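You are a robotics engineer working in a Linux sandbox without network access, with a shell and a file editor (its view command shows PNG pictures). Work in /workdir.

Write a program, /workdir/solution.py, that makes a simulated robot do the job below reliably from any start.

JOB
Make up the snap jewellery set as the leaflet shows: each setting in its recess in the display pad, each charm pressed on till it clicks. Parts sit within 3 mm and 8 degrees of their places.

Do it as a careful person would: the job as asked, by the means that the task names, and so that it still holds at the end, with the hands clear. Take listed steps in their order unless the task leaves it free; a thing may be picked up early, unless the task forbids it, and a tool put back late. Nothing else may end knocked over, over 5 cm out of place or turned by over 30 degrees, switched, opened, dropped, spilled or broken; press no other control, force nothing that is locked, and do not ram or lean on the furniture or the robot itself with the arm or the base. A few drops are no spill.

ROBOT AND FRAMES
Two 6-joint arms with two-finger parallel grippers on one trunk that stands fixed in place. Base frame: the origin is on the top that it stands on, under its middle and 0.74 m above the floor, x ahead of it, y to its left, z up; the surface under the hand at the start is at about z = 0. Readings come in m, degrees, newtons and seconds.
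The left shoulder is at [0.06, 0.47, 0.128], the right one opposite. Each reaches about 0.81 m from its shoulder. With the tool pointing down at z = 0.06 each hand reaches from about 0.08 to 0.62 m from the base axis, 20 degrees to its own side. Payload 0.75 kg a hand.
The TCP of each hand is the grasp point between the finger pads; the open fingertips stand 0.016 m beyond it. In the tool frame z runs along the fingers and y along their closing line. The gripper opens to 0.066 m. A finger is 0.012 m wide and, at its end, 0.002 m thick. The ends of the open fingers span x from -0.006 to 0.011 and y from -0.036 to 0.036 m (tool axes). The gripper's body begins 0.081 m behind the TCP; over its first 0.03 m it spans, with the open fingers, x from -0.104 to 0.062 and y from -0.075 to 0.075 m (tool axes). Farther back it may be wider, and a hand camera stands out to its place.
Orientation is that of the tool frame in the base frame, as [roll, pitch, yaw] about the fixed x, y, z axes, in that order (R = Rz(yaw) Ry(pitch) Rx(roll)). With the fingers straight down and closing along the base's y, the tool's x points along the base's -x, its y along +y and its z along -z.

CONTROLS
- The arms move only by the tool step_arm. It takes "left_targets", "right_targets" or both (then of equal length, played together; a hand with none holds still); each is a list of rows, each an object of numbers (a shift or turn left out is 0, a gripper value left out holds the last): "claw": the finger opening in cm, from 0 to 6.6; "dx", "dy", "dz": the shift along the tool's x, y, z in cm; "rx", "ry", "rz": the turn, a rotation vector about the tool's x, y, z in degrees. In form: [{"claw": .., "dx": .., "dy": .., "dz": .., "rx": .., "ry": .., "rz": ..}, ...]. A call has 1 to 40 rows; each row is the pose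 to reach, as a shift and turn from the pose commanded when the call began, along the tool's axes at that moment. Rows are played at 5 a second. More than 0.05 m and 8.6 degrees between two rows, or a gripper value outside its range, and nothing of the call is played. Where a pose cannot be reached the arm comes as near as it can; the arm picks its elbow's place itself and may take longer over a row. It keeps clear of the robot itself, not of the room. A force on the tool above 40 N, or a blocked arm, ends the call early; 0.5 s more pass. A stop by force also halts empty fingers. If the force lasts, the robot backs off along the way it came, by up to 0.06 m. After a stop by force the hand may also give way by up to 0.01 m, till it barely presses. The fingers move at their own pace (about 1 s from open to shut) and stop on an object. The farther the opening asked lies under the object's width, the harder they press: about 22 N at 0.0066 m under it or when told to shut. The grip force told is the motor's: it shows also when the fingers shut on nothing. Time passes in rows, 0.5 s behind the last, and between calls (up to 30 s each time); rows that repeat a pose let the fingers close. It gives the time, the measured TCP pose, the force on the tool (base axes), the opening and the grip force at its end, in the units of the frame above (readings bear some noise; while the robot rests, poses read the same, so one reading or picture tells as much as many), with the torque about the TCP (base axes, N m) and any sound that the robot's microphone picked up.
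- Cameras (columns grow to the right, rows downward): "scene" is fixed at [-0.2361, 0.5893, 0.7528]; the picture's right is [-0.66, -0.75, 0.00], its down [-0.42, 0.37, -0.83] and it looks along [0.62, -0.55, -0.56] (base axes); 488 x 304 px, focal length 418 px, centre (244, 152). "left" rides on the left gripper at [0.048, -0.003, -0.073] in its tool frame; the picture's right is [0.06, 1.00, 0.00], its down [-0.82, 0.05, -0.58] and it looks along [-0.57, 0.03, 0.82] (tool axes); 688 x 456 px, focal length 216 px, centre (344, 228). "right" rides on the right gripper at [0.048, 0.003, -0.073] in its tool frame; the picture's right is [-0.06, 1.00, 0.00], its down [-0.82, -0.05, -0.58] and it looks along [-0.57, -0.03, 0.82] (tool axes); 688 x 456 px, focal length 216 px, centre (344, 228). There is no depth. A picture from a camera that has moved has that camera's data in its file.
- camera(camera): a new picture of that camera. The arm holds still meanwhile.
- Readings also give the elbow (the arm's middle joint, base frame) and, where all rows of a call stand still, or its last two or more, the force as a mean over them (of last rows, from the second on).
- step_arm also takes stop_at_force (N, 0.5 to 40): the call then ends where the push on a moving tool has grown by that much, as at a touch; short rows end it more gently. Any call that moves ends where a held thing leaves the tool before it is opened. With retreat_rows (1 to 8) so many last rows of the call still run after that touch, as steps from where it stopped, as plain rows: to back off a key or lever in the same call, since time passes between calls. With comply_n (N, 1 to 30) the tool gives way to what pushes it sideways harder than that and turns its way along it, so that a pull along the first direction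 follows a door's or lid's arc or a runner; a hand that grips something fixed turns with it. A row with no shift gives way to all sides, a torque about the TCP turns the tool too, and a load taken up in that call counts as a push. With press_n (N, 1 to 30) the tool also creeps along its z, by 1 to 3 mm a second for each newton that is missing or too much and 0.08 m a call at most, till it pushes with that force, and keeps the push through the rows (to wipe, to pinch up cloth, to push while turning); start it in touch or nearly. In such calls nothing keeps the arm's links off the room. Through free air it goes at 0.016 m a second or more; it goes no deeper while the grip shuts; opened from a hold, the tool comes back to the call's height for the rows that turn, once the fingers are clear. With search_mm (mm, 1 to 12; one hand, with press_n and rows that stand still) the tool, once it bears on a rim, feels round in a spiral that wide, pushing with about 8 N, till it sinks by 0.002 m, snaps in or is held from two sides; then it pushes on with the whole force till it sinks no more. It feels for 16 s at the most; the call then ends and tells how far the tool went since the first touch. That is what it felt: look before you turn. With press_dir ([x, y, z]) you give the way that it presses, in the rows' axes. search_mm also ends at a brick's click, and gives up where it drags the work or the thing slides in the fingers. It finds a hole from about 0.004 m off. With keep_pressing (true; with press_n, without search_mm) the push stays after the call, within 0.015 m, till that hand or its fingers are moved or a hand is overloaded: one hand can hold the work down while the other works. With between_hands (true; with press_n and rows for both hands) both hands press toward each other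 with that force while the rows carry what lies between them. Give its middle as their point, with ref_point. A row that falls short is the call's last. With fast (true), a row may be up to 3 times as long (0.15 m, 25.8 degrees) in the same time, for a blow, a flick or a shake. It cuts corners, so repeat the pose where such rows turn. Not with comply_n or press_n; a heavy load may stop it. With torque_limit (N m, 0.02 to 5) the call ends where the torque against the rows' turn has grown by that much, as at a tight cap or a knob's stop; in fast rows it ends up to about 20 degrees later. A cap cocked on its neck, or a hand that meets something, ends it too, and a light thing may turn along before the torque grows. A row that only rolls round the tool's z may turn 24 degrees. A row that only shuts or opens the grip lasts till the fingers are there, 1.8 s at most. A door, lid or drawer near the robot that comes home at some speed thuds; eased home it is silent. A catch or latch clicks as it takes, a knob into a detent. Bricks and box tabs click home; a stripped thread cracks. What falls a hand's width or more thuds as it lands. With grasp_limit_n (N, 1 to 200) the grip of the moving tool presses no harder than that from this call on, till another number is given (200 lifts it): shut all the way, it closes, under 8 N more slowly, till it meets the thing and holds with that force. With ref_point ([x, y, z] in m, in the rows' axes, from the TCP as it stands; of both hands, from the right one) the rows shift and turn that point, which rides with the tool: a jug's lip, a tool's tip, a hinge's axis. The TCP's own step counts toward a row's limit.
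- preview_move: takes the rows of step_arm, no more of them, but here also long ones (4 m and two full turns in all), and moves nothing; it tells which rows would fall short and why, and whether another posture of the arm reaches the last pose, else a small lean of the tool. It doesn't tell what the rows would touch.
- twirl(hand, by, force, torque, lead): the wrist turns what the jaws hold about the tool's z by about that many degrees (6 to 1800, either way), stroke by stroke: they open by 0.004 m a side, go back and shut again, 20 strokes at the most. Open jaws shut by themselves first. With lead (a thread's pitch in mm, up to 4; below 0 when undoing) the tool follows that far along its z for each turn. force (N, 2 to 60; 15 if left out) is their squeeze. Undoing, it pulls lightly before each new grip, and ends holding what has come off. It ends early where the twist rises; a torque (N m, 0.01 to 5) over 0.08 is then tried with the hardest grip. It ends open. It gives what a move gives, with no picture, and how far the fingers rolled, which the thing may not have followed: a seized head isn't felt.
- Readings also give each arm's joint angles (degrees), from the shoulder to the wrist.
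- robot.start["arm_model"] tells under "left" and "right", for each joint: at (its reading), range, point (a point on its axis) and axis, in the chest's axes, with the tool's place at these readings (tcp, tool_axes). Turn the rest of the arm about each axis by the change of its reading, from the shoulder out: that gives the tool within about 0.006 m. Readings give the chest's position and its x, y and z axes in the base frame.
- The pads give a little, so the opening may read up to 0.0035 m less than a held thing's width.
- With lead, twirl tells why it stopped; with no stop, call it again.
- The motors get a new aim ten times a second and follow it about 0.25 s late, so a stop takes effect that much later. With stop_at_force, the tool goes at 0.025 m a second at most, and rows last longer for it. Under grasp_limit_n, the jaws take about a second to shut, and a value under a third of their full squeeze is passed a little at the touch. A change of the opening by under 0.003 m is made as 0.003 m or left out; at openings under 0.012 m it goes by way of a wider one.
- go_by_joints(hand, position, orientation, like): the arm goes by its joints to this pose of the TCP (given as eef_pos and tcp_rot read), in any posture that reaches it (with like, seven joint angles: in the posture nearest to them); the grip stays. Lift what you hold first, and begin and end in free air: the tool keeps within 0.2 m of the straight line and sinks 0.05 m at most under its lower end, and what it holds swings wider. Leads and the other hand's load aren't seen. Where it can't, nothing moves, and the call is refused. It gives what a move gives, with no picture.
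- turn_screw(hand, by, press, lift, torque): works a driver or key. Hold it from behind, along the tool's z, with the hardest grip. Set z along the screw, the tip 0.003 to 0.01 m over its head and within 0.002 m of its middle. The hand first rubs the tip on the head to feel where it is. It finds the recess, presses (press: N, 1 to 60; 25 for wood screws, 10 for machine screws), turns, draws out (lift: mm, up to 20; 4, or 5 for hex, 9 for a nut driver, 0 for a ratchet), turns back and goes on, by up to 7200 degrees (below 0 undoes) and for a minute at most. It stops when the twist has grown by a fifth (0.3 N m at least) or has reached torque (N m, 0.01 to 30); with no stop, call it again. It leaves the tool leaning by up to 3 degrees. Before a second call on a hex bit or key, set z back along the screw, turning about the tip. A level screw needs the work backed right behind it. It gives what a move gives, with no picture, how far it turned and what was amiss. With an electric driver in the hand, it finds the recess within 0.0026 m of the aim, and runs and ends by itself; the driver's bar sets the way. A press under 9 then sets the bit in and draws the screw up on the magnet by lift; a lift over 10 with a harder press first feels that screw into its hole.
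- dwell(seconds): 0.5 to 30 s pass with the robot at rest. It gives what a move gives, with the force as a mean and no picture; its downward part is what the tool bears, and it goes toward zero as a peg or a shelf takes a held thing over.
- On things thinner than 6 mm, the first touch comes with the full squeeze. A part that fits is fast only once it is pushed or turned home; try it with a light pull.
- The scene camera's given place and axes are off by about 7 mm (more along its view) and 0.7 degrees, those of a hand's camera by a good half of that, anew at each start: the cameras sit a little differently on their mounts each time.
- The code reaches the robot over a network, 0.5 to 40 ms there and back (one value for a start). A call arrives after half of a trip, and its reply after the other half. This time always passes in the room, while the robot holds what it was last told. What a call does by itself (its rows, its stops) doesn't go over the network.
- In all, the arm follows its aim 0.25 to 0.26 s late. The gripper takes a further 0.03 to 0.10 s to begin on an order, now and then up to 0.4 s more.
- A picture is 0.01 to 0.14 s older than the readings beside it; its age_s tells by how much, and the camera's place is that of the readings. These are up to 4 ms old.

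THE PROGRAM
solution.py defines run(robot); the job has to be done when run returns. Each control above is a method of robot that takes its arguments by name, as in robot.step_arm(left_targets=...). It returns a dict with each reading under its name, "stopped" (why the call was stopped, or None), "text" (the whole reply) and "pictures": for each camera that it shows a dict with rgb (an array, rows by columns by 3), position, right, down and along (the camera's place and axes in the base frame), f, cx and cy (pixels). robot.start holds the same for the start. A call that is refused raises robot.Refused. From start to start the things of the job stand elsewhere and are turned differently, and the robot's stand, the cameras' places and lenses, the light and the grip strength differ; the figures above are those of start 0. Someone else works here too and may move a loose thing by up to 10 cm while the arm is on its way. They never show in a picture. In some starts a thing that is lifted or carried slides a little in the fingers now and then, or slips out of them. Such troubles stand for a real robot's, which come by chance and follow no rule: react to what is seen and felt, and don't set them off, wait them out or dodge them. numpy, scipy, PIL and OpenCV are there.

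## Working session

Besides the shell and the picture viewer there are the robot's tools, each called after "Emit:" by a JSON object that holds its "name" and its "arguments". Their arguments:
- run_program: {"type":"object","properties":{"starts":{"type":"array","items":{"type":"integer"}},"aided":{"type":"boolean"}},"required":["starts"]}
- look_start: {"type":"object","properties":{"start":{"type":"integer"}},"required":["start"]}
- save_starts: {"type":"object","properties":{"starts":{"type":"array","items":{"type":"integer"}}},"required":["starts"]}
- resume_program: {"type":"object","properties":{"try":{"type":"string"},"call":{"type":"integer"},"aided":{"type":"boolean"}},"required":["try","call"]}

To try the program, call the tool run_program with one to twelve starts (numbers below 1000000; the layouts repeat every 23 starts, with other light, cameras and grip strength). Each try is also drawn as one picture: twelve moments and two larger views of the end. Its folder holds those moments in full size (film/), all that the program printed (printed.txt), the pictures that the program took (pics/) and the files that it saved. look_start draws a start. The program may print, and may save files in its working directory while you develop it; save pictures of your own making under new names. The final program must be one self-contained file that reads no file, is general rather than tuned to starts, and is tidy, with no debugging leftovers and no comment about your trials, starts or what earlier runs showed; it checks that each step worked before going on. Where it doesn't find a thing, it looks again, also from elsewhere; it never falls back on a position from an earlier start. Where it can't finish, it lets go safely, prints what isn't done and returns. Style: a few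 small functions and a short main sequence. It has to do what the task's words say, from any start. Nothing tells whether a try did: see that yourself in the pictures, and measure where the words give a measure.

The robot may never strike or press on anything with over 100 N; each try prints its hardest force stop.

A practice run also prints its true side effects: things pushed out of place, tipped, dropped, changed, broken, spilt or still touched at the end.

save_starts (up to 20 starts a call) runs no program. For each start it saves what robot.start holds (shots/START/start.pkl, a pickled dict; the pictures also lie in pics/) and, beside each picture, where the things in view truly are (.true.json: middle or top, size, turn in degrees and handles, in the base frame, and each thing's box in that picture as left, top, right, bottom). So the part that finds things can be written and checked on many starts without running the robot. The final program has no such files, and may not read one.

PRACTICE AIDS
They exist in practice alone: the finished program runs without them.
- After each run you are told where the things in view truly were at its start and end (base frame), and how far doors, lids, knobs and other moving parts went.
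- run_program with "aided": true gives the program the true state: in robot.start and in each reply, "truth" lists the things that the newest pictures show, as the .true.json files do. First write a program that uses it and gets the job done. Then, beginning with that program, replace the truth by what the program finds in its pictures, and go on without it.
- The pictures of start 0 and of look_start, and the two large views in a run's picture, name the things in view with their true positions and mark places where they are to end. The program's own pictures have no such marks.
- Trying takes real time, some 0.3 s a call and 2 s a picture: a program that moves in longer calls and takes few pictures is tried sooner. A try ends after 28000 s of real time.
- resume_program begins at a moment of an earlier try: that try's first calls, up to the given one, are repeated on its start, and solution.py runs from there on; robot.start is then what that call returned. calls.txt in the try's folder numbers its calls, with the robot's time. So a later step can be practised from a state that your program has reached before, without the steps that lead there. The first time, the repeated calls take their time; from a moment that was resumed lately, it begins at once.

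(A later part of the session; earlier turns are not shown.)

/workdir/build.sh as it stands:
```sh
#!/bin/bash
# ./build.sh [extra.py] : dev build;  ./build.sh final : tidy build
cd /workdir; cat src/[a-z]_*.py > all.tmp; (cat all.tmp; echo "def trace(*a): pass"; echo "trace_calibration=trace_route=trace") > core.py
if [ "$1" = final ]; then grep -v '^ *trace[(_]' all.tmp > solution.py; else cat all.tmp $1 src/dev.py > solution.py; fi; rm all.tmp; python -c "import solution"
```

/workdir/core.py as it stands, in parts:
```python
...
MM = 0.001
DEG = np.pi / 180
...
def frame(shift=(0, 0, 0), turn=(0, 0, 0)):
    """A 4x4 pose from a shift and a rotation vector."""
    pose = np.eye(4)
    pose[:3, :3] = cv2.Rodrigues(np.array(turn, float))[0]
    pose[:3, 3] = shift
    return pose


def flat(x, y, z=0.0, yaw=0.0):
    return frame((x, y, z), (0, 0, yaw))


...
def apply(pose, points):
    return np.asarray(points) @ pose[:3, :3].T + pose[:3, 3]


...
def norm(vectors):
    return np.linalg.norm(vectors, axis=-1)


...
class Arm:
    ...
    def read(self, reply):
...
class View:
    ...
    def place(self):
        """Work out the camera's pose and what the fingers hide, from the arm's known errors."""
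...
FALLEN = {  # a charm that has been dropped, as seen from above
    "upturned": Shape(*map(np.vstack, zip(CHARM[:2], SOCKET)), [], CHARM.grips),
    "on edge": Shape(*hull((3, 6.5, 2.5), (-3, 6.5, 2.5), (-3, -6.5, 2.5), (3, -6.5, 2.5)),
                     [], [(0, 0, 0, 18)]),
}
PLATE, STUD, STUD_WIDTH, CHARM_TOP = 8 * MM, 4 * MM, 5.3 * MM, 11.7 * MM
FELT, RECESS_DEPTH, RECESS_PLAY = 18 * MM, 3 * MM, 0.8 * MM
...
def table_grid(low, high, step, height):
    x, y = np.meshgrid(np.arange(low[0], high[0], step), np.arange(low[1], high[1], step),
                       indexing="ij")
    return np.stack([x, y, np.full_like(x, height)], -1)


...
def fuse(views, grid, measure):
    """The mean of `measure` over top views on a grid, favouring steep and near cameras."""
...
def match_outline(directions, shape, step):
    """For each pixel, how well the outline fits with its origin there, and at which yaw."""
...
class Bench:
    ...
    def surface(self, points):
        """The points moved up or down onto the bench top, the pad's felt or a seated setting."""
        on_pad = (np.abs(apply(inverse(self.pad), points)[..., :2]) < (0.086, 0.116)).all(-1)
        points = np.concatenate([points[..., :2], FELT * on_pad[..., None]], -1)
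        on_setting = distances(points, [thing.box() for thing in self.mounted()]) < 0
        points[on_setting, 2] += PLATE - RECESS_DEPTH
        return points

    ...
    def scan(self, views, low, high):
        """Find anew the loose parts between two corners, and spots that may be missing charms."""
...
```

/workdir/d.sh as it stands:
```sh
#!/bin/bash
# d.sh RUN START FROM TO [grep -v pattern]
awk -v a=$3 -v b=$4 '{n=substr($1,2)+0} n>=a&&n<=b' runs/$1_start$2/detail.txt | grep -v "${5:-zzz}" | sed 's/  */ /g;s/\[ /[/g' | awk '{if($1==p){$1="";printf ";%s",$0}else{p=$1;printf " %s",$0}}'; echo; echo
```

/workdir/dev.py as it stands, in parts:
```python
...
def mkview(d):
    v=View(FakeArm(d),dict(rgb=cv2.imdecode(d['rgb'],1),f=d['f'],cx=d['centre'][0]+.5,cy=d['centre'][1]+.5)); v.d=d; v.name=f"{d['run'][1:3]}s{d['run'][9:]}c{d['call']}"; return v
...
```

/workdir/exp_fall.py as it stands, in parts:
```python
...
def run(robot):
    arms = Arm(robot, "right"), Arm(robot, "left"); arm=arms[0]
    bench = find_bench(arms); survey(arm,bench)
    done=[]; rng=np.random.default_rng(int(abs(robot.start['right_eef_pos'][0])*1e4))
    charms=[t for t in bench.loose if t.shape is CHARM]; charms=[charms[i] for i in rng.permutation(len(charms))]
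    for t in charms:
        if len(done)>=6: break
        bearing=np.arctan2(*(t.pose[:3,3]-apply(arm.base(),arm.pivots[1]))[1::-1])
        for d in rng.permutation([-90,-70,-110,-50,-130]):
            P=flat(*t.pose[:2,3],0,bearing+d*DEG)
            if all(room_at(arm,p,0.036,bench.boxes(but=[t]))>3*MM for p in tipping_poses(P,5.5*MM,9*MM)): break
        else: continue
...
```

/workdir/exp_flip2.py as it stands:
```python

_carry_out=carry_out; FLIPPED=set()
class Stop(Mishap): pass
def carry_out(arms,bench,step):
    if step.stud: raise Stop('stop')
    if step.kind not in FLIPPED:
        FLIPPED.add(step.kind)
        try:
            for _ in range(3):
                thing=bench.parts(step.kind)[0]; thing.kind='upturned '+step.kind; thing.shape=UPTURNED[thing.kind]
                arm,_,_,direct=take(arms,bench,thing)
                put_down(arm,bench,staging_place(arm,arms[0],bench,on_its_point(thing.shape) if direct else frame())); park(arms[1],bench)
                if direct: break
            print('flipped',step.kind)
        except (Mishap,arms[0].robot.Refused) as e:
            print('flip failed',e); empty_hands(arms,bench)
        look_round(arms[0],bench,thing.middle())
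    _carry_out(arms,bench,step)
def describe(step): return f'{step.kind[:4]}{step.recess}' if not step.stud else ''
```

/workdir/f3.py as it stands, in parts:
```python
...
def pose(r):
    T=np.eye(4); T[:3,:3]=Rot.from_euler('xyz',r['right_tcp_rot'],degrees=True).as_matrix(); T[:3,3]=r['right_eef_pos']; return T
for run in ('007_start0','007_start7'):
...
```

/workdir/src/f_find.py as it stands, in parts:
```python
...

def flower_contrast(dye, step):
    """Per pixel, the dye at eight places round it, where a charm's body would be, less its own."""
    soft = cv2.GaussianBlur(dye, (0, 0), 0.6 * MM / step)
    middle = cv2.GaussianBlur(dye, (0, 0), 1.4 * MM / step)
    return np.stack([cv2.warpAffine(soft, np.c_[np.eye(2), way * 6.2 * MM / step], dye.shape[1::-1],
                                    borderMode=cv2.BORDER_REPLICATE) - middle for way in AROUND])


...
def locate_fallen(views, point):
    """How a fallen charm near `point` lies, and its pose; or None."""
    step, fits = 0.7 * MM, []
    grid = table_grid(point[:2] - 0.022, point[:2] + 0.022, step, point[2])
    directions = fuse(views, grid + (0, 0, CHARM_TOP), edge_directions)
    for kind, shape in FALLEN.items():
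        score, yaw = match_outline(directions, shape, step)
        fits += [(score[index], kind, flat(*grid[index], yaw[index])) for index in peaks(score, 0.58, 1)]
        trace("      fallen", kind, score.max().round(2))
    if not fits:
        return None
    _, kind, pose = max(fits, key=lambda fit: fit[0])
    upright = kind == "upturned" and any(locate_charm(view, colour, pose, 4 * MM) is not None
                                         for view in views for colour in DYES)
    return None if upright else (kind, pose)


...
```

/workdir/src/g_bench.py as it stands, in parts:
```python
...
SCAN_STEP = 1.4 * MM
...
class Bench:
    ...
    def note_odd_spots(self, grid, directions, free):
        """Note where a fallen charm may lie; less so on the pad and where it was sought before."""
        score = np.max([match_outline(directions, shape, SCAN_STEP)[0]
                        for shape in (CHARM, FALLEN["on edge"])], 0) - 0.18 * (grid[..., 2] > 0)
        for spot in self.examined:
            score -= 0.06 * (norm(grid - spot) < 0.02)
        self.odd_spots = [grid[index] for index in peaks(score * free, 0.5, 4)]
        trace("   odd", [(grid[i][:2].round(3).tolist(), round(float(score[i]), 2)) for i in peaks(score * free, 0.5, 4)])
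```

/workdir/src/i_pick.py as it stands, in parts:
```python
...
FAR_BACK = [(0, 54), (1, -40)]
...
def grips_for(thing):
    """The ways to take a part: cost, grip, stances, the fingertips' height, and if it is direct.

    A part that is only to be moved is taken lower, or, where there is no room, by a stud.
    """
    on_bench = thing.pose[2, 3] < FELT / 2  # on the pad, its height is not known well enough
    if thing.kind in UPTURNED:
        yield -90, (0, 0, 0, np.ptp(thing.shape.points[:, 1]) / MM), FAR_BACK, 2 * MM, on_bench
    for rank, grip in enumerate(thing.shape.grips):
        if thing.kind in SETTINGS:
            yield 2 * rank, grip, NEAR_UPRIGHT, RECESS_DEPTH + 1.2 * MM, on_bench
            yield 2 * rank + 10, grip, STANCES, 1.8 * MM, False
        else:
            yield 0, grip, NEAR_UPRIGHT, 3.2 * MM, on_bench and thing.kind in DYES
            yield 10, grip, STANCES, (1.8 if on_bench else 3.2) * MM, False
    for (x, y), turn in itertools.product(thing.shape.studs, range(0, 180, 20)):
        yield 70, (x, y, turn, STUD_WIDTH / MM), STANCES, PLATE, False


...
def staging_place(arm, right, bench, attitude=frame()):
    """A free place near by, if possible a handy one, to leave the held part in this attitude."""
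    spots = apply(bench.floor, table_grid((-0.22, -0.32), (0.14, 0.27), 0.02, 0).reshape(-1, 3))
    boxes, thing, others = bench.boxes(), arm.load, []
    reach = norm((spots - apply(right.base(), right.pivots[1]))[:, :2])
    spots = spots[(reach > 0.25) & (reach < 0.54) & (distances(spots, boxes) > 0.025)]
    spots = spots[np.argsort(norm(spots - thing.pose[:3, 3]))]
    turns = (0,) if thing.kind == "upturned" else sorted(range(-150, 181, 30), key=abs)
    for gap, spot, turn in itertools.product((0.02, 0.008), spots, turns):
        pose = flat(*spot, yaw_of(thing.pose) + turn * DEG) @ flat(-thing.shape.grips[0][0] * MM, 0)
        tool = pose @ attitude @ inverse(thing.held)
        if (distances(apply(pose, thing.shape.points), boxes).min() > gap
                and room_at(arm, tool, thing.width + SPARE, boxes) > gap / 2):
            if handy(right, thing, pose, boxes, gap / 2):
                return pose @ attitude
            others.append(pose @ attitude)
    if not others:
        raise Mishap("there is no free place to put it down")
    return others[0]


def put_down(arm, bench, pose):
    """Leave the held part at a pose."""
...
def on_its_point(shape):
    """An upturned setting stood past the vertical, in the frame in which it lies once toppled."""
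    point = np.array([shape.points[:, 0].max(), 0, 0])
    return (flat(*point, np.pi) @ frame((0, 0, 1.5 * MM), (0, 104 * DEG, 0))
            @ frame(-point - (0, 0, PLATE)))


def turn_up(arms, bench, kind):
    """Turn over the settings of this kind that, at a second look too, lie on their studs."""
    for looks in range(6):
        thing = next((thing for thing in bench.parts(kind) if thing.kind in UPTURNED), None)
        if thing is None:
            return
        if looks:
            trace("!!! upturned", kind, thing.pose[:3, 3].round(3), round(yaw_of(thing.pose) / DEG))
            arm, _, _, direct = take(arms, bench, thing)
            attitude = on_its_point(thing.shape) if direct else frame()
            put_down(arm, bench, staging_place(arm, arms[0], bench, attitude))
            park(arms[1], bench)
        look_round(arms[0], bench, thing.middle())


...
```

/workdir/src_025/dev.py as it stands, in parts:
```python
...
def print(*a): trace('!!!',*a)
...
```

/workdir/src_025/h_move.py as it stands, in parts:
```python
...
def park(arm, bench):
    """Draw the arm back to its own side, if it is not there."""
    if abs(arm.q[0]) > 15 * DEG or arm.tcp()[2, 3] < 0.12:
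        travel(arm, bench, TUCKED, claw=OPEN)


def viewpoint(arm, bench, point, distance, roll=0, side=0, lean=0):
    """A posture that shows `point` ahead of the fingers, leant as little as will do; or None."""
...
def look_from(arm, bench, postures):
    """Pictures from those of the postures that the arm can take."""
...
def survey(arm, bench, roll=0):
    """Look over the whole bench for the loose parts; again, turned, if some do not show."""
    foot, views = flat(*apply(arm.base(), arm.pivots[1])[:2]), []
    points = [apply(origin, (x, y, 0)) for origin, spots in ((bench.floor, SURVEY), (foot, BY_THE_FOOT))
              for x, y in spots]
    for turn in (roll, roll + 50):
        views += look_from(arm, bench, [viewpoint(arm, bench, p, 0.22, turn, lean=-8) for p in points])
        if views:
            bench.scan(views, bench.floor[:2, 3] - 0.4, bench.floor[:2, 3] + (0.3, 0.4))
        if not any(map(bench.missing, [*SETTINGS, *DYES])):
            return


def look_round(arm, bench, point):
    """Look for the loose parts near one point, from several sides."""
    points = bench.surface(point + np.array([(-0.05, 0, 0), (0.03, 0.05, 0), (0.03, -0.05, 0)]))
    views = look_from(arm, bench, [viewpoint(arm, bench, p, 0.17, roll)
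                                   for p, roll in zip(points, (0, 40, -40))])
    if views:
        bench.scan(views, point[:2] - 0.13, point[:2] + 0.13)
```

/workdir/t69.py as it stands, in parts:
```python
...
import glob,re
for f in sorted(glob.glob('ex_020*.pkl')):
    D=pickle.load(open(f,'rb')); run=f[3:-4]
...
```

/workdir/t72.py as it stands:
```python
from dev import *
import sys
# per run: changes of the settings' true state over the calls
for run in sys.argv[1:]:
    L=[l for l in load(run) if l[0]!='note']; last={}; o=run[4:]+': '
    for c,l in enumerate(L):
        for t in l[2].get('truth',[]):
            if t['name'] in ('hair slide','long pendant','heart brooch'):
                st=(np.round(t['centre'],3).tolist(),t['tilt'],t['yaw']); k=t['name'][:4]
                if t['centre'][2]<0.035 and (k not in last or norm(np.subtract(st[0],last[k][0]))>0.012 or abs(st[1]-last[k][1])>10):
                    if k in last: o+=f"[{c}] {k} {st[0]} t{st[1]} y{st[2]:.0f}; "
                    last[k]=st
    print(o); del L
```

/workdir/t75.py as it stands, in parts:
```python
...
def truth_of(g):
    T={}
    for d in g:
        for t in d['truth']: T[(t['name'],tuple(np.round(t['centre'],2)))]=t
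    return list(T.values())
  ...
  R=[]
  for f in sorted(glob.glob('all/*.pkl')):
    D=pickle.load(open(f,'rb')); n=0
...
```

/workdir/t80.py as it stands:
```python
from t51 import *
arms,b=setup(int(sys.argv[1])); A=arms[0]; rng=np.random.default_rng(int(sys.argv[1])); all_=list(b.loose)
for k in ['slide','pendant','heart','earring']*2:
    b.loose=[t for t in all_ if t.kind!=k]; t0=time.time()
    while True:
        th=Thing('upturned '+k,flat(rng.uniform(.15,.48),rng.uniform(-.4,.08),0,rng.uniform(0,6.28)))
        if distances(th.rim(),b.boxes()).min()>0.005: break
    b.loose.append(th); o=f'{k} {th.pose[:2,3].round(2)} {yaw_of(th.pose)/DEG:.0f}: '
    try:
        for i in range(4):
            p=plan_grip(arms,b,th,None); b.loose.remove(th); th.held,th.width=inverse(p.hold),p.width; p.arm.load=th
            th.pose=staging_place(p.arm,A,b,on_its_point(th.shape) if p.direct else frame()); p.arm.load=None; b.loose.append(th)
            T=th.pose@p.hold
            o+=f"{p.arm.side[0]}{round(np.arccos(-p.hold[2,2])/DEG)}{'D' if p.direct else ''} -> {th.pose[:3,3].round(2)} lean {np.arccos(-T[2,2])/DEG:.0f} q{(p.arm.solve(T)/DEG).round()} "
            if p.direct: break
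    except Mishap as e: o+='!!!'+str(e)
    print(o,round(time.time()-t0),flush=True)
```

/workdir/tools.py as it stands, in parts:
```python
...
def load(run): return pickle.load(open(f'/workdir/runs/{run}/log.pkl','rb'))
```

Emit:
{"name": "run_program", "arguments": {"starts": [12,14,9,3,4,21], "aided": true}}

```text
start 12: the program ran to its end; ended at 767 s after 416 calls; force stops 0; side effects: none; picture: runs/026_start12/film.png
truly, at the start (base frame, m): hair slide middle [0.465, 0.014, 0.006], turned -82.0 degrees; long pendant middle [0.367, 0.064, 0.006], turned -100.0 degrees; heart brooch middle [0.364, -0.022, 0.006], turned -103.0 degrees; drop earring middle [0.243, 0.065, 0.006], turned 63.0 degrees; drop earring middle [0.254, -0.026, 0.006], turned -22.0 degrees; pink snap charm middle [0.227, -0.115, 0.006], turned -38.0 degrees; white snap charm middle [0.073, -0.337, 0.006], turned -18.0 degrees; blue snap charm middle [0.263, -0.355, 0.006], turned -146.0 degrees; pink snap charm middle [0.151, -0.307, 0.006], turned 113.0 degrees; green snap charm middle [0.192, -0.389, 0.006], turned -22.0 degrees; white snap charm middle [0.199, -0.178, 0.006], turned -176.0 degrees; pink snap charm middle [0.234, -0.299, 0.006], turned -137.0 degrees; blue snap charm middle [0.494, -0.086, 0.006], turned 147.0 degrees; green snap charm middle [0.305, -0.332, 0.006], turned 166.0 degrees; white snap charm middle [0.499, -0.474, 0.006], turned -179.0 degrees; yellow snap charm middle [0.49, -0.238, 0.006], turned -113.0 degrees
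truly, at the end (base frame, m): hair slide middle [0.427, -0.226, 0.021], turned -90.0 degrees; long pendant middle [0.352, -0.19, 0.021], turned -90.0 degrees; heart brooch middle [0.411, -0.119, 0.021], turned -90.0 degrees; drop earring middle [0.335, -0.252, 0.021], turned -89.0 degrees; drop earring middle [0.336, -0.128, 0.021], turned -90.0 degrees; pink snap charm middle [0.227, -0.115, 0.006], turned -38.0 degrees; white snap charm middle [0.073, -0.337, 0.006], turned -18.0 degrees; blue snap charm middle [0.263, -0.355, 0.006], turned -146.0 degrees; pink snap charm middle [0.151, -0.307, 0.006], turned 113.0 degrees; green snap charm middle [0.192, -0.389, 0.006], turned -22.0 degrees; white snap charm middle [0.199, -0.178, 0.006], turned -176.0 degrees; pink snap charm middle [0.234, -0.299, 0.006], turned -137.0 degrees; blue snap charm middle [0.494, -0.086, 0.006], turned 147.0 degrees; green snap charm middle [0.305, -0.332, 0.006], turned 166.0 degrees; white snap charm middle [0.499, -0.474, 0.006], turned -179.0 degrees; yellow snap charm middle [0.49, -0.238, 0.006], turned -113.0 degrees
105 flipped slide
118 upturned slide [ 0.205 -0.051  0.   ] -170
201 flipped pendant
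213 upturned pendant [ 0.186 -0.05   0.   ] 156
287 flip failed the fingers did not close on it
348 flip failed the fingers did not close on it
415 Giving up: stop
416 Not done: ; ; ; ; ; ; ; ; ; ; ; 
real 1281 cpu 118 calls 518

start 14: the program ran to its end; ended at 852 s after 466 calls; force stops 0; side effects: none; picture: runs/026_start14/film.png
truly, at the start (base frame, m): hair slide middle [0.493, 0.004, 0.006], turned -96.0 degrees; long pendant middle [0.402, 0.035, 0.006], turned -119.0 degrees; heart brooch middle [0.305, 0.023, 0.006], turned 176.0 degrees; drop earring middle [0.094, -0.054, 0.006], turned -16.0 degrees; drop earring middle [0.497, 0.111, 0.006], turned -49.0 degrees; pink snap charm middle [0.355, -0.35, 0.006], turned 170.0 degrees; white snap charm middle [0.462, -0.412, 0.006], turned -88.0 degrees; blue snap charm middle [0.295, -0.38, 0.006], turned 112.0 degrees; pink snap charm middle [0.299, -0.544, 0.006], turned -152.0 degrees; green snap charm middle [0.183, -0.361, 0.006], turned -110.0 degrees; white snap charm middle [0.368, -0.039, 0.006], turned 64.0 degrees; pink snap charm middle [0.213, -0.46, 0.006], turned 150.0 degrees; green snap charm middle [0.512, -0.299, 0.006], turned 67.0 degrees; white snap charm middle [0.406, -0.477, 0.006], turned 78.0 degrees; yellow snap charm middle [0.252, -0.289, 0.006], turned 90.0 degrees; yellow snap charm middle [0.237, -0.051, 0.006], turned -46.0 degrees
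truly, at the end (base frame, m): hair slide middle [0.427, -0.226, 0.021], turned -90.0 degrees; long pendant middle [0.352, -0.19, 0.021], turned -91.0 degrees; heart brooch middle [0.411, -0.117, 0.021], turned -90.0 degrees; drop earring middle [0.336, -0.251, 0.021], turned -90.0 degrees; drop earring middle [0.336, -0.127, 0.021], turned -90.0 degrees; pink snap charm middle [0.355, -0.35, 0.006], turned 170.0 degrees; white snap charm middle [0.462, -0.412, 0.006], turned -88.0 degrees; blue snap charm middle [0.295, -0.38, 0.006], turned 112.0 degrees; pink snap charm middle [0.299, -0.544, 0.006], turned -152.0 degrees; green snap charm middle [0.183, -0.361, 0.006], turned -110.0 degrees; white snap charm middle [0.368, -0.039, 0.006], turned 64.0 degrees; blue snap charm middle [0.487, -0.115, 0.006], turned -84.0 degrees; white snap charm middle [0.406, -0.477, 0.006], turned 78.0 degrees; yellow snap charm middle [0.237, -0.051, 0.006], turned -46.0 degrees; moulding base plate middle [0.375, 0.374, 0.033], turned -90.0 degrees; mould box leaflet middle [0.639, 0.374, 0.133], turned -90.0 degrees
79 flipped slide
91 upturned slide [ 0.169 -0.16   0.   ] -14
155 flip failed something is in the way of the fingers
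194 pend1: it is no longer there
257 flipped heart
267 upturned heart [0.222 0.029 0.   ] 149
353 flip failed the fingers did not close on it
423 earr4: it rests on the rim of its recess
465 Giving up: stop
466 Not done: ; ; ; ; ; ; ; ; ; ; ; 
real 1406 cpu 132 calls 589

start 9: the program ran to its end; ended at 839 s after 457 calls; force stops 0; side effects: none; picture: runs/026_start9/film.png
truly, at the start (base frame, m): hair slide middle [0.46, 0.035, 0.006], turned -134.0 degrees; long pendant middle [0.296, -0.002, 0.006], turned -32.0 degrees; heart brooch middle [0.201, -0.248, 0.006], turned -153.0 degrees; drop earring middle [0.127, 0.047, 0.006], turned -156.0 degrees; drop earring middle [0.496, -0.182, 0.006], turned -10.0 degrees; pink snap charm middle [0.359, -0.45, 0.006], turned -109.0 degrees; white snap charm middle [0.223, -0.166, 0.006], turned 94.0 degrees; blue snap charm middle [0.42, -0.465, 0.006], turned -40.0 degrees; pink snap charm middle [0.208, -0.471, 0.006], turned 48.0 degrees; green snap charm middle [0.268, -0.381, 0.006], turned -26.0 degrees; white snap charm middle [0.404, -0.512, 0.006], turned 143.0 degrees; pink snap charm middle [0.376, -0.333, 0.006], turned -8.0 degrees; blue snap charm middle [0.492, -0.481, 0.006], turned -170.0 degrees; green snap charm middle [0.267, -0.579, 0.006], turned 54.0 degrees; white snap charm middle [0.294, -0.52, 0.006], turned -116.0 degrees; yellow snap charm middle [0.187, -0.34, 0.006], turned 116.0 degrees
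truly, at the end (base frame, m): hair slide middle [0.426, -0.226, 0.021], turned -90.0 degrees; long pendant middle [0.352, -0.19, 0.021], turned -90.0 degrees; heart brooch middle [0.411, -0.118, 0.021], turned -90.0 degrees; drop earring middle [0.335, -0.251, 0.021], turned -90.0 degrees; drop earring middle [0.336, -0.129, 0.021], turned -90.0 degrees; pink snap charm middle [0.359, -0.45, 0.006], turned -109.0 degrees; white snap charm middle [0.223, -0.166, 0.006], turned 94.0 degrees; blue snap charm middle [0.42, -0.465, 0.006], turned -40.0 degrees; green snap charm middle [0.268, -0.381, 0.006], turned -26.0 degrees; white snap charm middle [0.404, -0.512, 0.006], turned 143.0 degrees; pink snap charm middle [0.376, -0.333, 0.006], turned -8.0 degrees; blue snap charm middle [0.492, -0.481, 0.006], turned -170.0 degrees; white snap charm middle [0.294, -0.52, 0.006], turned -116.0 degrees; yellow snap charm middle [0.187, -0.34, 0.006], turned 116.0 degrees; yellow snap charm middle [0.393, -0.38, 0.006], turned 41.0 degrees; moulding base plate middle [0.375, 0.374, 0.033], turned -90.0 degrees
81 flipped slide
92 upturned slide [ 0.18  -0.088  0.   ] 134
174 flipped pendant
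187 upturned pendant [ 0.202 -0.023  0.   ] -31
245 flipped heart
257 upturned heart [ 0.185 -0.264  0.   ] 7
280 upturned heart [ 0.181 -0.255  0.   ] 7
287 hear2: something is in the way of the fingers
304 upturned heart [ 0.182 -0.254  0.   ] 8
392 flip failed the fingers did not close on it
456 Giving up: stop
457 Not done: ; ; ; ; ; ; ; ; ; ; ; 
real 1263 cpu 118 calls 579

start 3: the program ran to its end; ended at 728 s after 357 calls; force stops 0; side effects: none; picture: runs/026_start3/film.png
truly, at the start (base frame, m): hair slide middle [0.222, -0.027, 0.006], turned 177.0 degrees; long pendant middle [0.404, 0.07, 0.006], turned -86.0 degrees; heart brooch middle [0.363, 0.003, 0.006], turned -90.0 degrees; drop earring middle [0.221, 0.066, 0.006], turned -175.0 degrees; drop earring middle [0.317, 0.07, 0.006], turned -85.0 degrees; pink snap charm middle [0.236, -0.247, 0.006], turned 5.0 degrees; white snap charm middle [0.563, -0.443, 0.006], turned -141.0 degrees; blue snap charm middle [0.357, -0.348, 0.006], turned 81.0 degrees; pink snap charm middle [0.391, -0.502, 0.006], turned 146.0 degrees; green snap charm middle [0.177, -0.238, 0.006], turned -85.0 degrees; white snap charm middle [0.318, -0.381, 0.006], turned -126.0 degrees; pink snap charm middle [0.472, -0.347, 0.006], turned -164.0 degrees; blue snap charm middle [0.213, -0.172, 0.006], turned -20.0 degrees; green snap charm middle [0.233, -0.375, 0.006], turned 79.0 degrees; white snap charm middle [0.318, -0.463, 0.006], turned 45.0 degrees; yellow snap charm middle [0.172, -0.352, 0.006], turned 44.0 degrees
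truly, at the end (base frame, m): hair slide middle [0.151, -0.027, 0.013], turned 179.0 degrees; long pendant middle [0.404, 0.07, 0.006], turned -86.0 degrees; heart brooch middle [0.363, 0.003, 0.006], turned -90.0 degrees; drop earring middle [0.221, 0.066, 0.006], turned -175.0 degrees; drop earring middle [0.317, 0.07, 0.006], turned -85.0 degrees; pink snap charm middle [0.236, -0.247, 0.006], turned 5.0 degrees; white snap charm middle [0.563, -0.443, 0.006], turned -141.0 degrees; blue snap charm middle [0.357, -0.348, 0.006], turned 81.0 degrees; pink snap charm middle [0.391, -0.502, 0.006], turned 146.0 degrees; green snap charm middle [0.177, -0.238, 0.006], turned -85.0 degrees; white snap charm middle [0.318, -0.381, 0.006], turned -126.0 degrees; pink snap charm middle [0.472, -0.347, 0.006], turned -164.0 degrees; blue snap charm middle [0.213, -0.172, 0.006], turned -20.0 degrees; green snap charm middle [0.233, -0.375, 0.006], turned 79.0 degrees; white snap charm middle [0.318, -0.463, 0.006], turned 45.0 degrees; yellow snap charm middle [0.172, -0.352, 0.006], turned 44.0 degrees
81 flipped slide
95 upturned slide [ 0.197 -0.035  0.   ] 179
101 slid0: the fingers did not close on it
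168 slid0: it is no longer there
206 slid0: it is no longer there
270 slid0: it was not found
308 slid0: it is no longer there
346 slid0: it is no longer there
356 slid0: it is no longer there
356 Giving up: 7 attempts were in vain
357 Not done: slid0; pend1; hear2; earr3; earr4; ; ; ; ; ; ; ; ; ; ; ; 
real 1234 cpu 285 calls 522

start 4: the program ran to its end; ended at 398 s after 214 calls; force stops 0; side effects: none; picture: runs/026_start4/film.png
truly, at the start (base frame, m): hair slide middle [0.404, 0.003, 0.006], turned 95.0 degrees; long pendant middle [0.223, -0.009, 0.006], turned 26.0 degrees; heart brooch middle [0.317, 0.024, 0.006], turned 95.0 degrees; drop earring middle [0.056, -0.195, 0.006], turned 89.0 degrees; drop earring middle [0.185, -0.402, 0.006], turned 104.0 degrees; pink snap charm middle [0.119, -0.099, 0.006], turned 75.0 degrees; white snap charm middle [0.107, -0.306, 0.006], turned 79.0 degrees; blue snap charm middle [0.122, -0.213, 0.006], turned -123.0 degrees; pink snap charm middle [0.279, -0.476, 0.006], turned 69.0 degrees; green snap charm middle [0.36, -0.393, 0.006], turned -94.0 degrees; white snap charm middle [0.231, -0.34, 0.006], turned -88.0 degrees; pink snap charm middle [0.395, -0.293, 0.006], turned -70.0 degrees; blue snap charm middle [0.42, -0.223, 0.006], turned -5.0 degrees; green snap charm middle [0.176, -0.45, 0.006], turned 0.0 degrees; white snap charm middle [0.283, -0.371, 0.006], turned -97.0 degrees; yellow snap charm middle [0.374, -0.351, 0.006], turned 10.0 degrees
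truly, at the end (base frame, m): hair slide middle [0.348, -0.5, 0.006], turned -65.0 degrees; long pendant middle [0.223, -0.009, 0.006], turned 26.0 degrees; heart brooch middle [0.317, 0.024, 0.006], turned 95.0 degrees; drop earring middle [0.056, -0.195, 0.006], turned 89.0 degrees; drop earring middle [0.185, -0.402, 0.006], turned 104.0 degrees; pink snap charm middle [0.119, -0.099, 0.006], turned 75.0 degrees; white snap charm middle [0.107, -0.306, 0.006], turned 79.0 degrees; blue snap charm middle [0.122, -0.213, 0.006], turned -123.0 degrees; pink snap charm middle [0.279, -0.476, 0.006], turned 69.0 degrees; green snap charm middle [0.36, -0.393, 0.006], turned -94.0 degrees; white snap charm middle [0.231, -0.34, 0.006], turned -88.0 degrees; pink snap charm middle [0.395, -0.293, 0.006], turned -70.0 degrees; blue snap charm middle [0.42, -0.223, 0.006], turned -5.0 degrees; green snap charm middle [0.176, -0.45, 0.006], turned 0.0 degrees; white snap charm middle [0.283, -0.371, 0.006], turned -97.0 degrees; yellow snap charm middle [0.374, -0.351, 0.006], turned 10.0 degrees
81 flipped slide
93 upturned slide [ 0.347 -0.416  0.   ] 165
109 upturned slide [ 0.354 -0.525  0.104] -74
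116 slid0: the fingers did not close on it
118 upturned slide [ 0.354 -0.525  0.104] -74
146 slid0: the fingers did not close on it
148 upturned slide [ 0.354 -0.525  0.104] -74
159 slid0: the fingers did not close on it
161 upturned slide [ 0.354 -0.525  0.104] -74
187 slid0: the fingers did not close on it
189 upturned slide [ 0.354 -0.525  0.104] -74
197 slid0: the fingers did not close on it
199 upturned slide [ 0.354 -0.525  0.104] -74
205 slid0: the fingers did not close on it
207 upturned slide [ 0.354 -0.525  0.104] -74
213 slid0: the fingers did not close on it
213 Giving up: 7 attempts were in vain
214 Not done: slid0; pend1; hear2; earr3; earr4; ; ; ; ; ; ; ; ; ; ; ; 
real 605 cpu 75 calls 268

start 21: the program ran to its end; ended at 1002 s after 508 calls; force stops 0; side effects: none; picture: runs/026_start21/film.png
truly, at the start (base frame, m): hair slide middle [0.495, 0.055, 0.006], turned -87.0 degrees; long pendant middle [0.398, 0.065, 0.006], turned -95.0 degrees; heart brooch middle [0.401, -0.007, 0.006], turned 68.0 degrees; drop earring middle [0.308, 0.061, 0.006], turned 136.0 degrees; drop earring middle [0.277, -0.006, 0.006], turned 87.0 degrees; pink snap charm middle [0.236, -0.31, 0.006], turned -23.0 degrees; white snap charm middle [0.495, -0.151, 0.006], turned -56.0 degrees; blue snap charm middle [0.305, -0.414, 0.006], turned 43.0 degrees; green snap charm middle [0.155, -0.346, 0.006], turned 115.0 degrees; white snap charm middle [0.237, -0.13, 0.006], turned 96.0 degrees; blue snap charm middle [0.433, -0.436, 0.006], turned -155.0 degrees; green snap charm middle [0.469, -0.395, 0.006], turned 19.0 degrees; white snap charm middle [0.128, -0.301, 0.006], turned -95.0 degrees; yellow snap charm middle [0.258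, -0.204, 0.006], turned -69.0 degrees; yellow snap charm middle [0.182, -0.283, 0.006], turned 18.0 degrees; moulding base plate middle [0.375, 0.374, 0.033], turned -90.0 degrees
truly, at the end (base frame, m): hair slide middle [0.188, -0.024, 0.013], turned 175.0 degrees; long pendant middle [0.398, 0.065, 0.006], turned -95.0 degrees; heart brooch middle [0.401, -0.007, 0.006], turned 68.0 degrees; drop earring middle [0.308, 0.061, 0.006], turned 136.0 degrees; drop earring middle [0.277, -0.006, 0.006], turned 87.0 degrees; pink snap charm middle [0.236, -0.31, 0.006], turned -23.0 degrees; white snap charm middle [0.495, -0.151, 0.006], turned -56.0 degrees; blue snap charm middle [0.305, -0.414, 0.006], turned 43.0 degrees; green snap charm middle [0.155, -0.346, 0.006], turned 115.0 degrees; white snap charm middle [0.237, -0.13, 0.006], turned 96.0 degrees; blue snap charm middle [0.433, -0.436, 0.006], turned -155.0 degrees; green snap charm middle [0.469, -0.395, 0.006], turned 19.0 degrees; white snap charm middle [0.128, -0.301, 0.006], turned -95.0 degrees; yellow snap charm middle [0.258, -0.204, 0.006], turned -69.0 degrees; yellow snap charm middle [0.182, -0.283, 0.006], turned 18.0 degrees; moulding base plate middle [0.375, 0.374, 0.033], turned -90.0 degrees
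108 flipped slide
122 upturned slide [ 0.2   -0.001  0.   ] -168
144 upturned slide [ 0.203 -0.034  0.   ] 103
165 upturned slide [ 0.224 -0.037  0.   ] 175
173 slid0: stopped in row 3 (right hand): the held thing left the tool
239 slid0: it was not found
303 slid0: it was not found
367 slid0: it was not found
431 slid0: it was not found
469 slid0: it is no longer there
507 slid0: it is no longer there
507 Giving up: 7 attempts were in vain
508 Not done: slid0; pend1; hear2; earr3; earr4; ; ; ; ; ; ; ; ; ; ; ; 
real 1841 cpu 353 calls 731
```

```bash
cd /workdir && timeout 300 python t72.py 026_start3 026_start21 026_start4 026_start9; ./d.sh 026 3 92 112 "fit\|confirm"; ./d.sh 026 21 120 174 "fit\|confirm\|found"; ./d.sh 026 4 92 120 "fit\|confirm";  ./d.sh 026 12 270 290 "fit\|confirm\|found"; ./d.sh 026 12 338 349 "fit\|confirm\|found"; ./d.sh 026 14 340 354 "fit\|confirm\|found"
```

```text
start3: [61] hair [0.26, -0.026, 0.022] t2 y26; [62] hair [0.259, -0.029, 0.006] t0 y26; [80] hair [0.155, -0.025, 0.006] t160 y-179; [101] hair [0.151, -0.027, 0.013] t90 y179; 
start21: [87] hair [0.195, 0.047, 0.022] t2 y63; [88] hair [0.194, 0.051, 0.006] t0 y63; [107] hair [0.156, -0.005, 0.006] t161 y-168; [134] hair [0.194, 0.018, 0.021] t160 y102; [135] hair [0.193, 0.014, 0.006] t161 y102; [159] hair [0.177, -0.029, 0.006] t161 y174; [173] hair [0.187, -0.024, 0.024] t90 y175; 
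start4: [61] hair [0.318, -0.425, 0.02] t3 y155; [62] hair [0.312, -0.426, 0.006] t0 y155; [80] hair [0.316, -0.43, 0.006] t180 y165; [108] hair [0.348, -0.5, 0.006] t0 y-65; 
start9: [61] hair [0.22, -0.066, 0.021] t3 y-43; [62] hair [0.218, -0.07, 0.006] t1 y-43; [80] hair [0.153, -0.05, 0.006] t180 y135; [110] hair [0.188, -0.09, 0.006] t0 y18; [130] hair [0.428, -0.226, 0.03] t1 y-90; [152] long [0.278, -0.023, 0.022] t2 y-62; [153] long [0.277, -0.026, 0.006] t0 y-62; [173] long [0.236, -0.032, 0.006] t180 y58; [204] long [0.215, 0.003, 0.006] t0 y-111; [222] long [0.353, -0.189, 0.031] t1 y-90; [242] hear [0.243, -0.271, 0.028] t104 y-93; [244] hear [0.207, -0.256, 0.006] t180 y-83; [270] hear [0.206, -0.242, 0.023] t176 y-83; [271] hear [0.202, -0.247, 0.006] t180 y-83; [287] hear [0.204, -0.249, 0.012] t160 y-82; [290] hear [0.204, -0.247, 0.006] t180 y-82; [323] hear [0.222, -0.244, 0.028] t77 y98; [325] hear [0.194, -0.243, 0.006] t0 y93; [343] hear [0.41, -0.118, 0.03] t1 y-90; 
 [95] found earring [0.215 0.061 0. ] 0.84; found upturned slide [0.197 -0.035 0. ] 0.81; !!! upturned slide [0.197 -0.035 0. ] 179; upturned slide right True 54 28 [0.197 -0.035 0. ] [99] land 0.0 -1.1 0.0 [101] !!! slid0: the fingers did not close on it [106] leaflet 0.56 [0.49 -0.089] 4.1 [112] found earring [0.215 0.061 0. ] 0.84

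 [122] !!! upturned slide [0.2 -0.001 0. ] -168; upturned slide right False 0 28 [0.2 -0.001 0. ] [127] land 0.0 0.1 0.6 [130] grip -1.0 [0.4 -0. -0.2] [133] held [0. 0. 0.] [-0. -0. -0.] [144] !!! upturned slide [0.203 -0.034 0. ] 103; upturned slide right True 40 28 [0.203 -0.034 0. ] [149] land 0.0 0.7 0.9 [152] grip -1.1 [0. -0. 0.7] [155] held [-0. -0. 0.] [-0. 0. -0.] [162] route 60 35 37 [165] !!! upturned slide [0.224 -0.037 0. ] 175; upturned slide right True 54 28 [0.224 -0.037 0. ] [169] land 0.0 0.7 2.6 [172] grip -2.2 [0.2 0. 2. ] [173] !!! slid0: stopped in row 3 (right hand): the held thing left the tool; the commanded pose is now the measured one

 [93] found upturned slide [0.347 -0.416 0. ] 0.88; found pink [0.265 -0.45 0. ] 0.52; found yellow [0.359 -0.325 0. ] 0.49; found green [0.346 -0.367 0. ] 0.4; found white [0.269 -0.345 0. ] 0.38; found white [0.217 -0.314 0. ] 0.35; !!! upturned slide [0.347 -0.416 0. ] 165; upturned slide right True 40 28 [0.347 -0.416 0. ] [97] land 0.0 -1.0 1.5 [100] grip -1.4 [1.8 0. 0.9] [103] held [0. 0. 0.] [0. -0. -0.] [109] !!! upturned slide [0.354 -0.525 0.104] -74; upturned slide right False 40 28 [0.354 -0.525 0.104] [114] land 0.0 -0.9 0.7 [116] !!! slid0: the fingers did not close on it [118] leaflet 0.57 [0.432 -0.159] 0.0; !!! upturned slide [0.354 -0.525 0.104] -74; upturned slide right False 54 28 [0.354 -0.525 0.104]

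 [271] grip -1.2 [-2.3 -0. 0.8] [274] held [-0. 0. 0.] [0. 0. 0.] [279] upturned heart right True 40 58 [0.337 0.001 0. ] [285] land 0.0 -0.1 1.0 [287] !!! flip failed the fingers did not close on it

 [339] upturned earring right True 40 26 [0.255 0.069 0. ] [346] land 0.0 -0.4 1.3 [348] !!! flip failed the fingers did not close on it

 [344] upturned earring right True 40 26 [0.335 -0.015 0. ] [351] land 0.0 -0.1 3.0 [353] !!! flip failed the fingers did not close on it
```

```bash
cd /workdir && cat > t81.py <<'E'
from dev import *
import sys
for a in sys.argv[1:]:
    run,name,lo,hi=a.split(':'); L=[l for l in load(run) if l[0]!='note']; o=a+' '
    for c in range(int(lo),int(hi)+1):
        r=L[c][2]; R=Rotation.from_euler('xyz',r['right_tcp_rot'],True).as_matrix() if 'right_tcp_rot' in r else None
        for t in r.get('truth',[]):
            if t['name'].startswith(name) and 'right_eef_pos' in r and norm(np.subtract(t['centre'],r['right_eef_pos']))<0.15: o+=f"[{c}] z{t['centre'][2]*1000:.0f} t{t['tilt']} lean{np.arccos(-R[2,2])/DEG:.0f} w{r['right_grip_width']*1000:.0f} F{r['right_contact_force'][2]:.0f}; "
    print(o); del L
E
python t81.py 026_start21:hair:148:174 026_start3:hair:97:103 026_start12:hair:96:138 026_start12:long:190:232 026_start9:heart:236:245
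```

```text
026_start21:hair:148:174 [148] z6 t161 lean41 w40 F0; [149] z6 t161 lean40 w40 F1; [150] z6 t161 lean40 w40 F-1; [151] z6 t161 lean40 w27 F-0; [153] z50 t161 lean39 w27 F-2; [154] z81 t77 lean64 w27 F-1; [156] z70 t78 lean64 w27 F-0; [157] z58 t78 lean65 w27 F8; [158] z58 t77 lean65 w27 F1; [159] z6 t161 lean64 w36 F0; [160] z6 t161 lean64 w36 F0; [166] z6 t161 lean54 w66 F0; [168] z6 t161 lean53 w40 F-1; [169] z6 t161 lean53 w40 F3; [170] z6 t161 lean53 w40 F-0; [171] z7 t159 lean53 w26 F3; [173] z24 t90 lean53 w7 F-1; [174] z24 t90 lean53 w7 F-0; 
026_start3:hair:97:103 [98] z6 t160 lean53 w40 F-1; [99] z6 t160 lean53 w40 F0; [100] z6 t160 lean53 w40 F1; [101] z13 t90 lean53 w7 F-0; [102] z14 t90 lean53 w7 F1; [103] z13 t90 lean53 w15 F-0; 
026_start12:hair:96:138 [97] z50 t0 lean38 w27 F-0; [98] z84 t103 lean62 w27 F0; [100] z73 t102 lean61 w27 F-1; [101] z76 t103 lean61 w27 F-2; [102] z57 t104 lean63 w27 F4; [103] z57 t104 lean63 w27 F2; [104] z6 t180 lean63 w36 F0; [105] z6 t180 lean63 w36 F0; [119] z6 t180 lean53 w66 F1; [121] z6 t180 lean51 w40 F-1; [122] z6 t180 lean51 w40 F-0; [123] z6 t180 lean53 w40 F2; [124] z6 t180 lean53 w40 F1; [125] z6 t179 lean52 w27 F0; [127] z41 t179 lean52 w27 F0; [128] z94 t76 lean50 w27 F-1; [130] z73 t75 lean52 w27 F1; [131] z75 t74 lean52 w27 F0; [132] z58 t76 lean51 w27 F5; [133] z59 t75 lean51 w27 F1; [134] z6 t0 lean51 w36 F-0; [135] z6 t0 lean51 w36 F-1; 
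026_start12:long:190:232 [190] z6 t0 lean39 w28 F-0; [192] z51 t0 lean39 w28 F-2; [193] z66 t103 lean63 w28 F1; [195] z58 t104 lean64 w28 F0; [196] z63 t105 lean65 w28 F0; [197] z65 t106 lean66 w28 F-0; [198] z43 t106 lean66 w28 F4; [199] z43 t106 lean66 w28 F-0; [200] z6 t180 lean66 w37 F-0; [201] z6 t180 lean66 w37 F-2; [214] z6 t180 lean53 w66 F0; [216] z6 t180 lean52 w41 F-2; [217] z6 t180 lean53 w41 F-0; [218] z6 t180 lean53 w41 F-0; [219] z6 t180 lean53 w41 F-0; [220] z6 t180 lean53 w41 F2; [221] z6 t180 lean53 w41 F-1; [222] z6 t180 lean53 w28 F-0; [224] z38 t179 lean53 w28 F-2; [225] z81 t76 lean50 w28 F-2; [227] z59 t76 lean50 w28 F-0; [228] z62 t75 lean51 w28 F-0; [229] z45 t76 lean50 w28 F4; [230] z45 t76 lean50 w28 F0; [231] z6 t0 lean50 w37 F0; [232] z6 t0 lean50 w37 F-1; 
026_start9:heart:236:245 [237] z52 t0 lean41 w56 F-2; [238] z52 t103 lean65 w56 F1; [240] z42 t103 lean65 w56 F1; [241] z46 t104 lean66 w56 F0; [242] z28 t104 lean67 w56 F6; [243] z28 t104 lean67 w56 F2; [244] z6 t180 lean66 w66 F0; [245] z6 t180 lean66 w66 F-2; 
```

```bash
cd /workdir && python - <<'E'
def sub(f,a,b):
    s=open(f).read(); assert s.count(a)==1,(f,a); open(f,'w').write(s.replace(a,b))
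f='src/i_pick.py'
sub(f,'''        yield -90, (0, 0, 0, np.ptp(thing.shape.points[:, 1]) / MM), FAR_BACK, 2 * MM, on_bench
''','''        length, half_width, _ = thing.shape.points.max(0) / MM
        yield -90, (1 + length / 7, 0, 0, 2 * half_width), FAR_BACK, 2 * MM, on_bench
''')
sub(f,'''                return pose @ attitude
            others.append(pose @ attitude)
''','''                return pose
            others.append(pose)
''')
sub(f,'''    return (flat(*point, np.pi) @ frame((0, 0, 1.5 * MM), (0, 104 * DEG, 0))
            @ frame(-point - (0, 0, PLATE)))
''','''    height = max(1.5 * MM, 0.035 - point[0])  # the hand, nearly level, needs room below it
    return (flat(point[0], 0, height, np.pi) @ frame(turn=(0, 104 * DEG, 0))
            @ frame(-point - (0, 0, PLATE)))
''')
sub(f,'''            put_down(arm, bench, staging_place(arm, arms[0], bench, attitude))
''','''            place = staging_place(arm, arms[0], bench, attitude)
            put_down(arm, bench, place @ attitude)
            thing.pose = place
''')
sub('src/h_move.py','''    points = bench.surface(point + np.array([(-0.05, 0, 0), (0.03, 0.05, 0), (0.03, -0.05, 0)]))
    views = look_from(arm, bench, [viewpoint(arm, bench, p, 0.17, roll)
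                                   for p, roll in zip(points, (0, 40, -40))])
    if views:
        bench.scan(views, point[:2] - 0.13, point[:2] + 0.13)
''','''    views, points = [], point + np.array([(-0.05, 0, 0), (0.03, 0.05, 0), (0.03, -0.05, 0)])
    for share in (0, 0.25, 0.5):  # where the arm has no room, it looks from nearer the pad
        if len(views) < 2:
            nearer = bench.surface(points + share * (bench.pad[:3, 3] - point))
            views += look_from(arm, bench, [viewpoint(arm, bench, p, 0.17, roll)
                                            for p, roll in zip(nearer, (0, 40, -40))])
    if views:
        bench.scan(views, point[:2] - 0.13, point[:2] + 0.13)
''')
sub('src/h_move.py','bench.floor[:2, 3] - 0.4, bench.floor[:2, 3] + (0.3, 0.4))','bench.floor[:2, 3] - (0.4, 0.45), bench.floor[:2, 3] + (0.3, 0.4))')
sub('exp_flip2.py','''                put_down(arm,bench,staging_place(arm,arms[0],bench,on_its_point(thing.shape) if direct else frame())); park(arms[1],bench)
''','''                at=on_its_point(thing.shape) if direct else frame(); place=staging_place(arm,arms[0],bench,at); put_down(arm,bench,place@at); thing.pose=place; park(arms[1],bench)
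''')
sub('t80.py','th.pose=staging_place(p.arm,A,b,on_its_point(th.shape) if p.direct else frame());','at=on_its_point(th.shape) if p.direct else frame(); th.pose=staging_place(p.arm,A,b,at)@at;')
E
./build.sh exp_flip2.py;  timeout 280 python t80.py 12 | sed 's/  */ /g;s/q\[[^]]*\]//g'; timeout 280 python t80.py 4 | sed 's/  */ /g;s/q\[[^]]*\]//g'
```

```text
slide [ 0.37 -0.34] -37: r0 -> [ 0.43 -0.39 0. ] lean 0  r40D -> [ 0.42 -0.35 0.1 ] lean 64  1
pendant [ 0.43 -0.4 ] -165: r0 -> [ 0.45 -0.43 0. ] lean 0  r40D -> [ 0.45 -0.46 0.08] lean 64  0
heart [ 0.19 -0.28] 150: r0 -> [ 0.2 -0.25 0. ] lean 0  r40D -> [ 0.18 -0.22 0.04] lean 64  1
earring [0.17 0.05] -126: r0 -> [0.18 0.05 0. ] lean 0  r40D -> [0.15 0.07 0.04] lean 64  0
slide [0.16 0.05] 49: r0 -> [0.17 0.01 0. ] lean 0  r40D -> [0.13 0.02 0.1 ] lean 64  0
pendant [ 0.18 -0.21] -85: r40D -> [ 0.21 -0.24 0.08] lean 64  0
heart [0.18 0.02] -110: r0 -> [0.18 0.01 0. ] lean 0  r54D -> [0.17 0.04 0.04] lean 50  1
earring [0.21 0.05] 52: r40D -> [0.17 0.07 0.04] lean 64  0
slide [0.16 0.04] -167: r0 -> [0.12 0. 0. ] lean 0  r54D -> [0.06 0.08 0.1 ] lean 50  4
pendant [ 0.32 -0.37] -108: r0 -> [ 0.36 -0.46 0. ] lean 0  r40D -> [ 0.38 -0.5 0.08] lean 64  1
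heart [0.29 0.04] -68: r0 -> [0.29 0.01 0. ] lean 0  r40D -> [0.33 0.01 0.04] lean 64  0
earring [ 0.4 -0.37] -76: r54D -> [ 0.38 -0.47 0.04] lean 50  1
slide [0.42 0.07] -106: r7 -> [ 0.35 -0.44 0. ] lean 7  r40D -> [ 0.37 -0.48 0.1 ] lean 64  5
pendant [0.37 0.08] 176: l0 -> [0.24 0.02 0. ] lean 0  r54D -> [ 0.27 -0.03 0.08] lean 50  3
heart [ 0.31 -0.02] 134: r40D -> [ 0.35 -0.02 0.04] lean 64  0
earring [ 0.38 -0.25] -59: r30 -> [ 0.39 -0.43 0. ] lean 30  r40D -> [ 0.41 -0.47 0.04] lean 64  3
```

```bash
cd /workdir && cat > t82.py <<'E'
from t75 import *
rows=[]
for f in sorted(glob.glob('ex_020*.pkl'))+sorted(glob.glob('all/*.pkl')):
    D=[d for d in pickle.load(open(f,'rb')) if d['tag']=='examine']
    for a,b in zip(D,D[1:]):
        if b['call']-a['call']>3: continue
        V=[mkview(a),mkview(b)]; c=np.mean([apply(v.tcp,(0.03,0,0.08)) for v in V],0)
        if norm(np.subtract(*[apply(v.tcp,(0.03,0,0.08)) for v in V]))>0.012: continue
        c[2]=0 if c[2]<0.01 else FELT
        step=0.7*MM; grid=table_grid(c[:2]-0.034,c[:2]+0.034,step,c[2]); di=fuse(V,grid+(0,0,CHARM_TOP),edge_directions)
        best=None
        for kind,sh in FALLEN.items():
            s,y=match_outline(di,sh,step); m=s*(np.abs(grid-c)[...,:2].max(-1)<0.02); i=np.unravel_index(m.argmax(),m.shape)
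            if best is None or s[i]>best[0]: best=(s[i],kind,i,y[i],s)
        sc,kind,i,yaw,s=best
        if sc<0.5: continue
        ring=np.abs(norm(grid-grid[i])-0.009)<0.002
        T=truth_of([a,b]); t=[t for t in T if norm((apply(a['W'],t['centre'])-grid[i])[:2])<0.009 and 'charm' in t['name']]
        rows.append((('true%d'%t[0]['tilt']) if t else 'false',kind,round(float(sc),2),round(float(sc-s[ring].max()),2),f[-14:-4],a['call']))
for l in ('true','false'):
    for k in FALLEN:
        print(l,k,' '.join(f'{r[2]}/{r[3]}'+(f"({r[0][4:]})" if l=='true' else '') for r in sorted(rows,key=lambda r:r[2]) if r[0].startswith(l) and r[1]==k).replace('0.','.'))
E
timeout 500 python t82.py
```

```text
true upturned .58/.37(180) .58/.34(180) .61/.35(180) .7/.42(143) .7/.28(180) .71/.4(143) .73/.33(180) .73/.4(180) .74/.4(180) .76/.47(0) .76/.38(180) .76/.42(180) .77/.61(180) .77/.5(180) .78/.47(0) .78/.49(0) .79/.58(180) .79/.45(0) .79/.46(180) .8/.57(180) .8/.56(180) .8/.49(180) .81/.56(180) .81/.43(0) .81/.51(0) .82/.4(180) .83/.63(0) .83/.57(0) .84/.56(0) .84/.57(0) .85/.51(180) .86/.55(0) .86/.65(0) .87/.69(0) .87/.71(0) .88/.66(0) .88/.63(0) .88/.61(0) .88/.68(0) .88/.7(0) .88/.64(0) .88/.55(0) .92/.6(180)
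true on edge .53/.02(90) .58/.27(90) .6/.24(90) .61/.27(90) .62/.24(90) .62/.33(90) .63/.29(90) .64/.29(90) .66/.19(90) .67/.3(90) .68/.3(90) .68/.33(90) .69/.29(90) .71/.35(90) .72/.24(90) .72/.34(90) .73/.33(90) .75/.43(90) .75/.46(90) .75/.37(90) .75/.39(90) .75/.38(90) .77/.5(90) .78/.42(90) .78/.33(90) .78/.48(90) .78/.38(90) .79/.36(90) .81/.45(90) .83/.47(90) .91/.58(90)
false upturned .5/.17 .51/.15 .51/.17 .67/.27 .73/.25 .74/.39 .75/.48 .77/.46 .77/.52 .78/.49 .79/.6 .79/.48 .79/.55 .82/.55 .82/.62 .83/.5 .85/.64 .85/.6 .86/.64 .86/.67 .87/.6 .87/.47 .88/.56
false on edge .5/.1 .5/.04 .5/.04 .5/.13 .5/.09 .5/.18 .51/.05 .51/.22 .51/.09 .51/.11 .51/.07 .51/.12 .52/.06 .52/.09 .52/.16 .52/.04 .52/.23 .52/.08 .52/.06 .53/.12 .53/.2 .53/.06 .53/.12 .53/.07 .53/.14 .53/.19 .53/.22 .53/.09 .54/.24 .55/.23 .56/.25 .56/.26 .56/.17 .56/.25 .56/.18 .57/.14 .58/.28 .59/.23 .59/.04 .63/.29 .64/.36 .72/.39 .73/.42 .74/.41 .75/.4 .77/.34 .81/.47 .81/.49 .82/.46 .83/.52
```

```bash
cd /workdir && python - <<'E'
def sub(f,a,b):
    s=open(f).read(); assert s.count(a)==1,(f,a); open(f,'w').write(s.replace(a,b))
f='src/f_find.py'
sub(f,'''def flower_contrast(''','''def match_small(directions, shape, step):
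    """Like `match_outline`, but marked down where it fits as well near by, as along mere lines."""
    score, yaw = match_outline(directions, shape, step)
    radius = round(9 * MM / step)
    ring = cv2.circle(np.zeros((2 * radius + 1,) * 2, np.uint8), (radius, radius), radius, 1)
    return score - np.maximum(cv2.dilate(score, ring) + 0.18 - score, 0), yaw


def flower_contrast(''')
sub(f,'''        score, yaw = match_outline(directions, shape, step)
        fits +=''','''        score, yaw = match_small(directions, shape, step)
        fits +=''')
sub('src/g_bench.py','''np.max([match_outline(directions, shape, SCAN_STEP)[0]''','''np.max([match_small(directions, shape, SCAN_STEP)[0]''')
E
./build.sh exp_flip2.py
```

```text
(no output)
```

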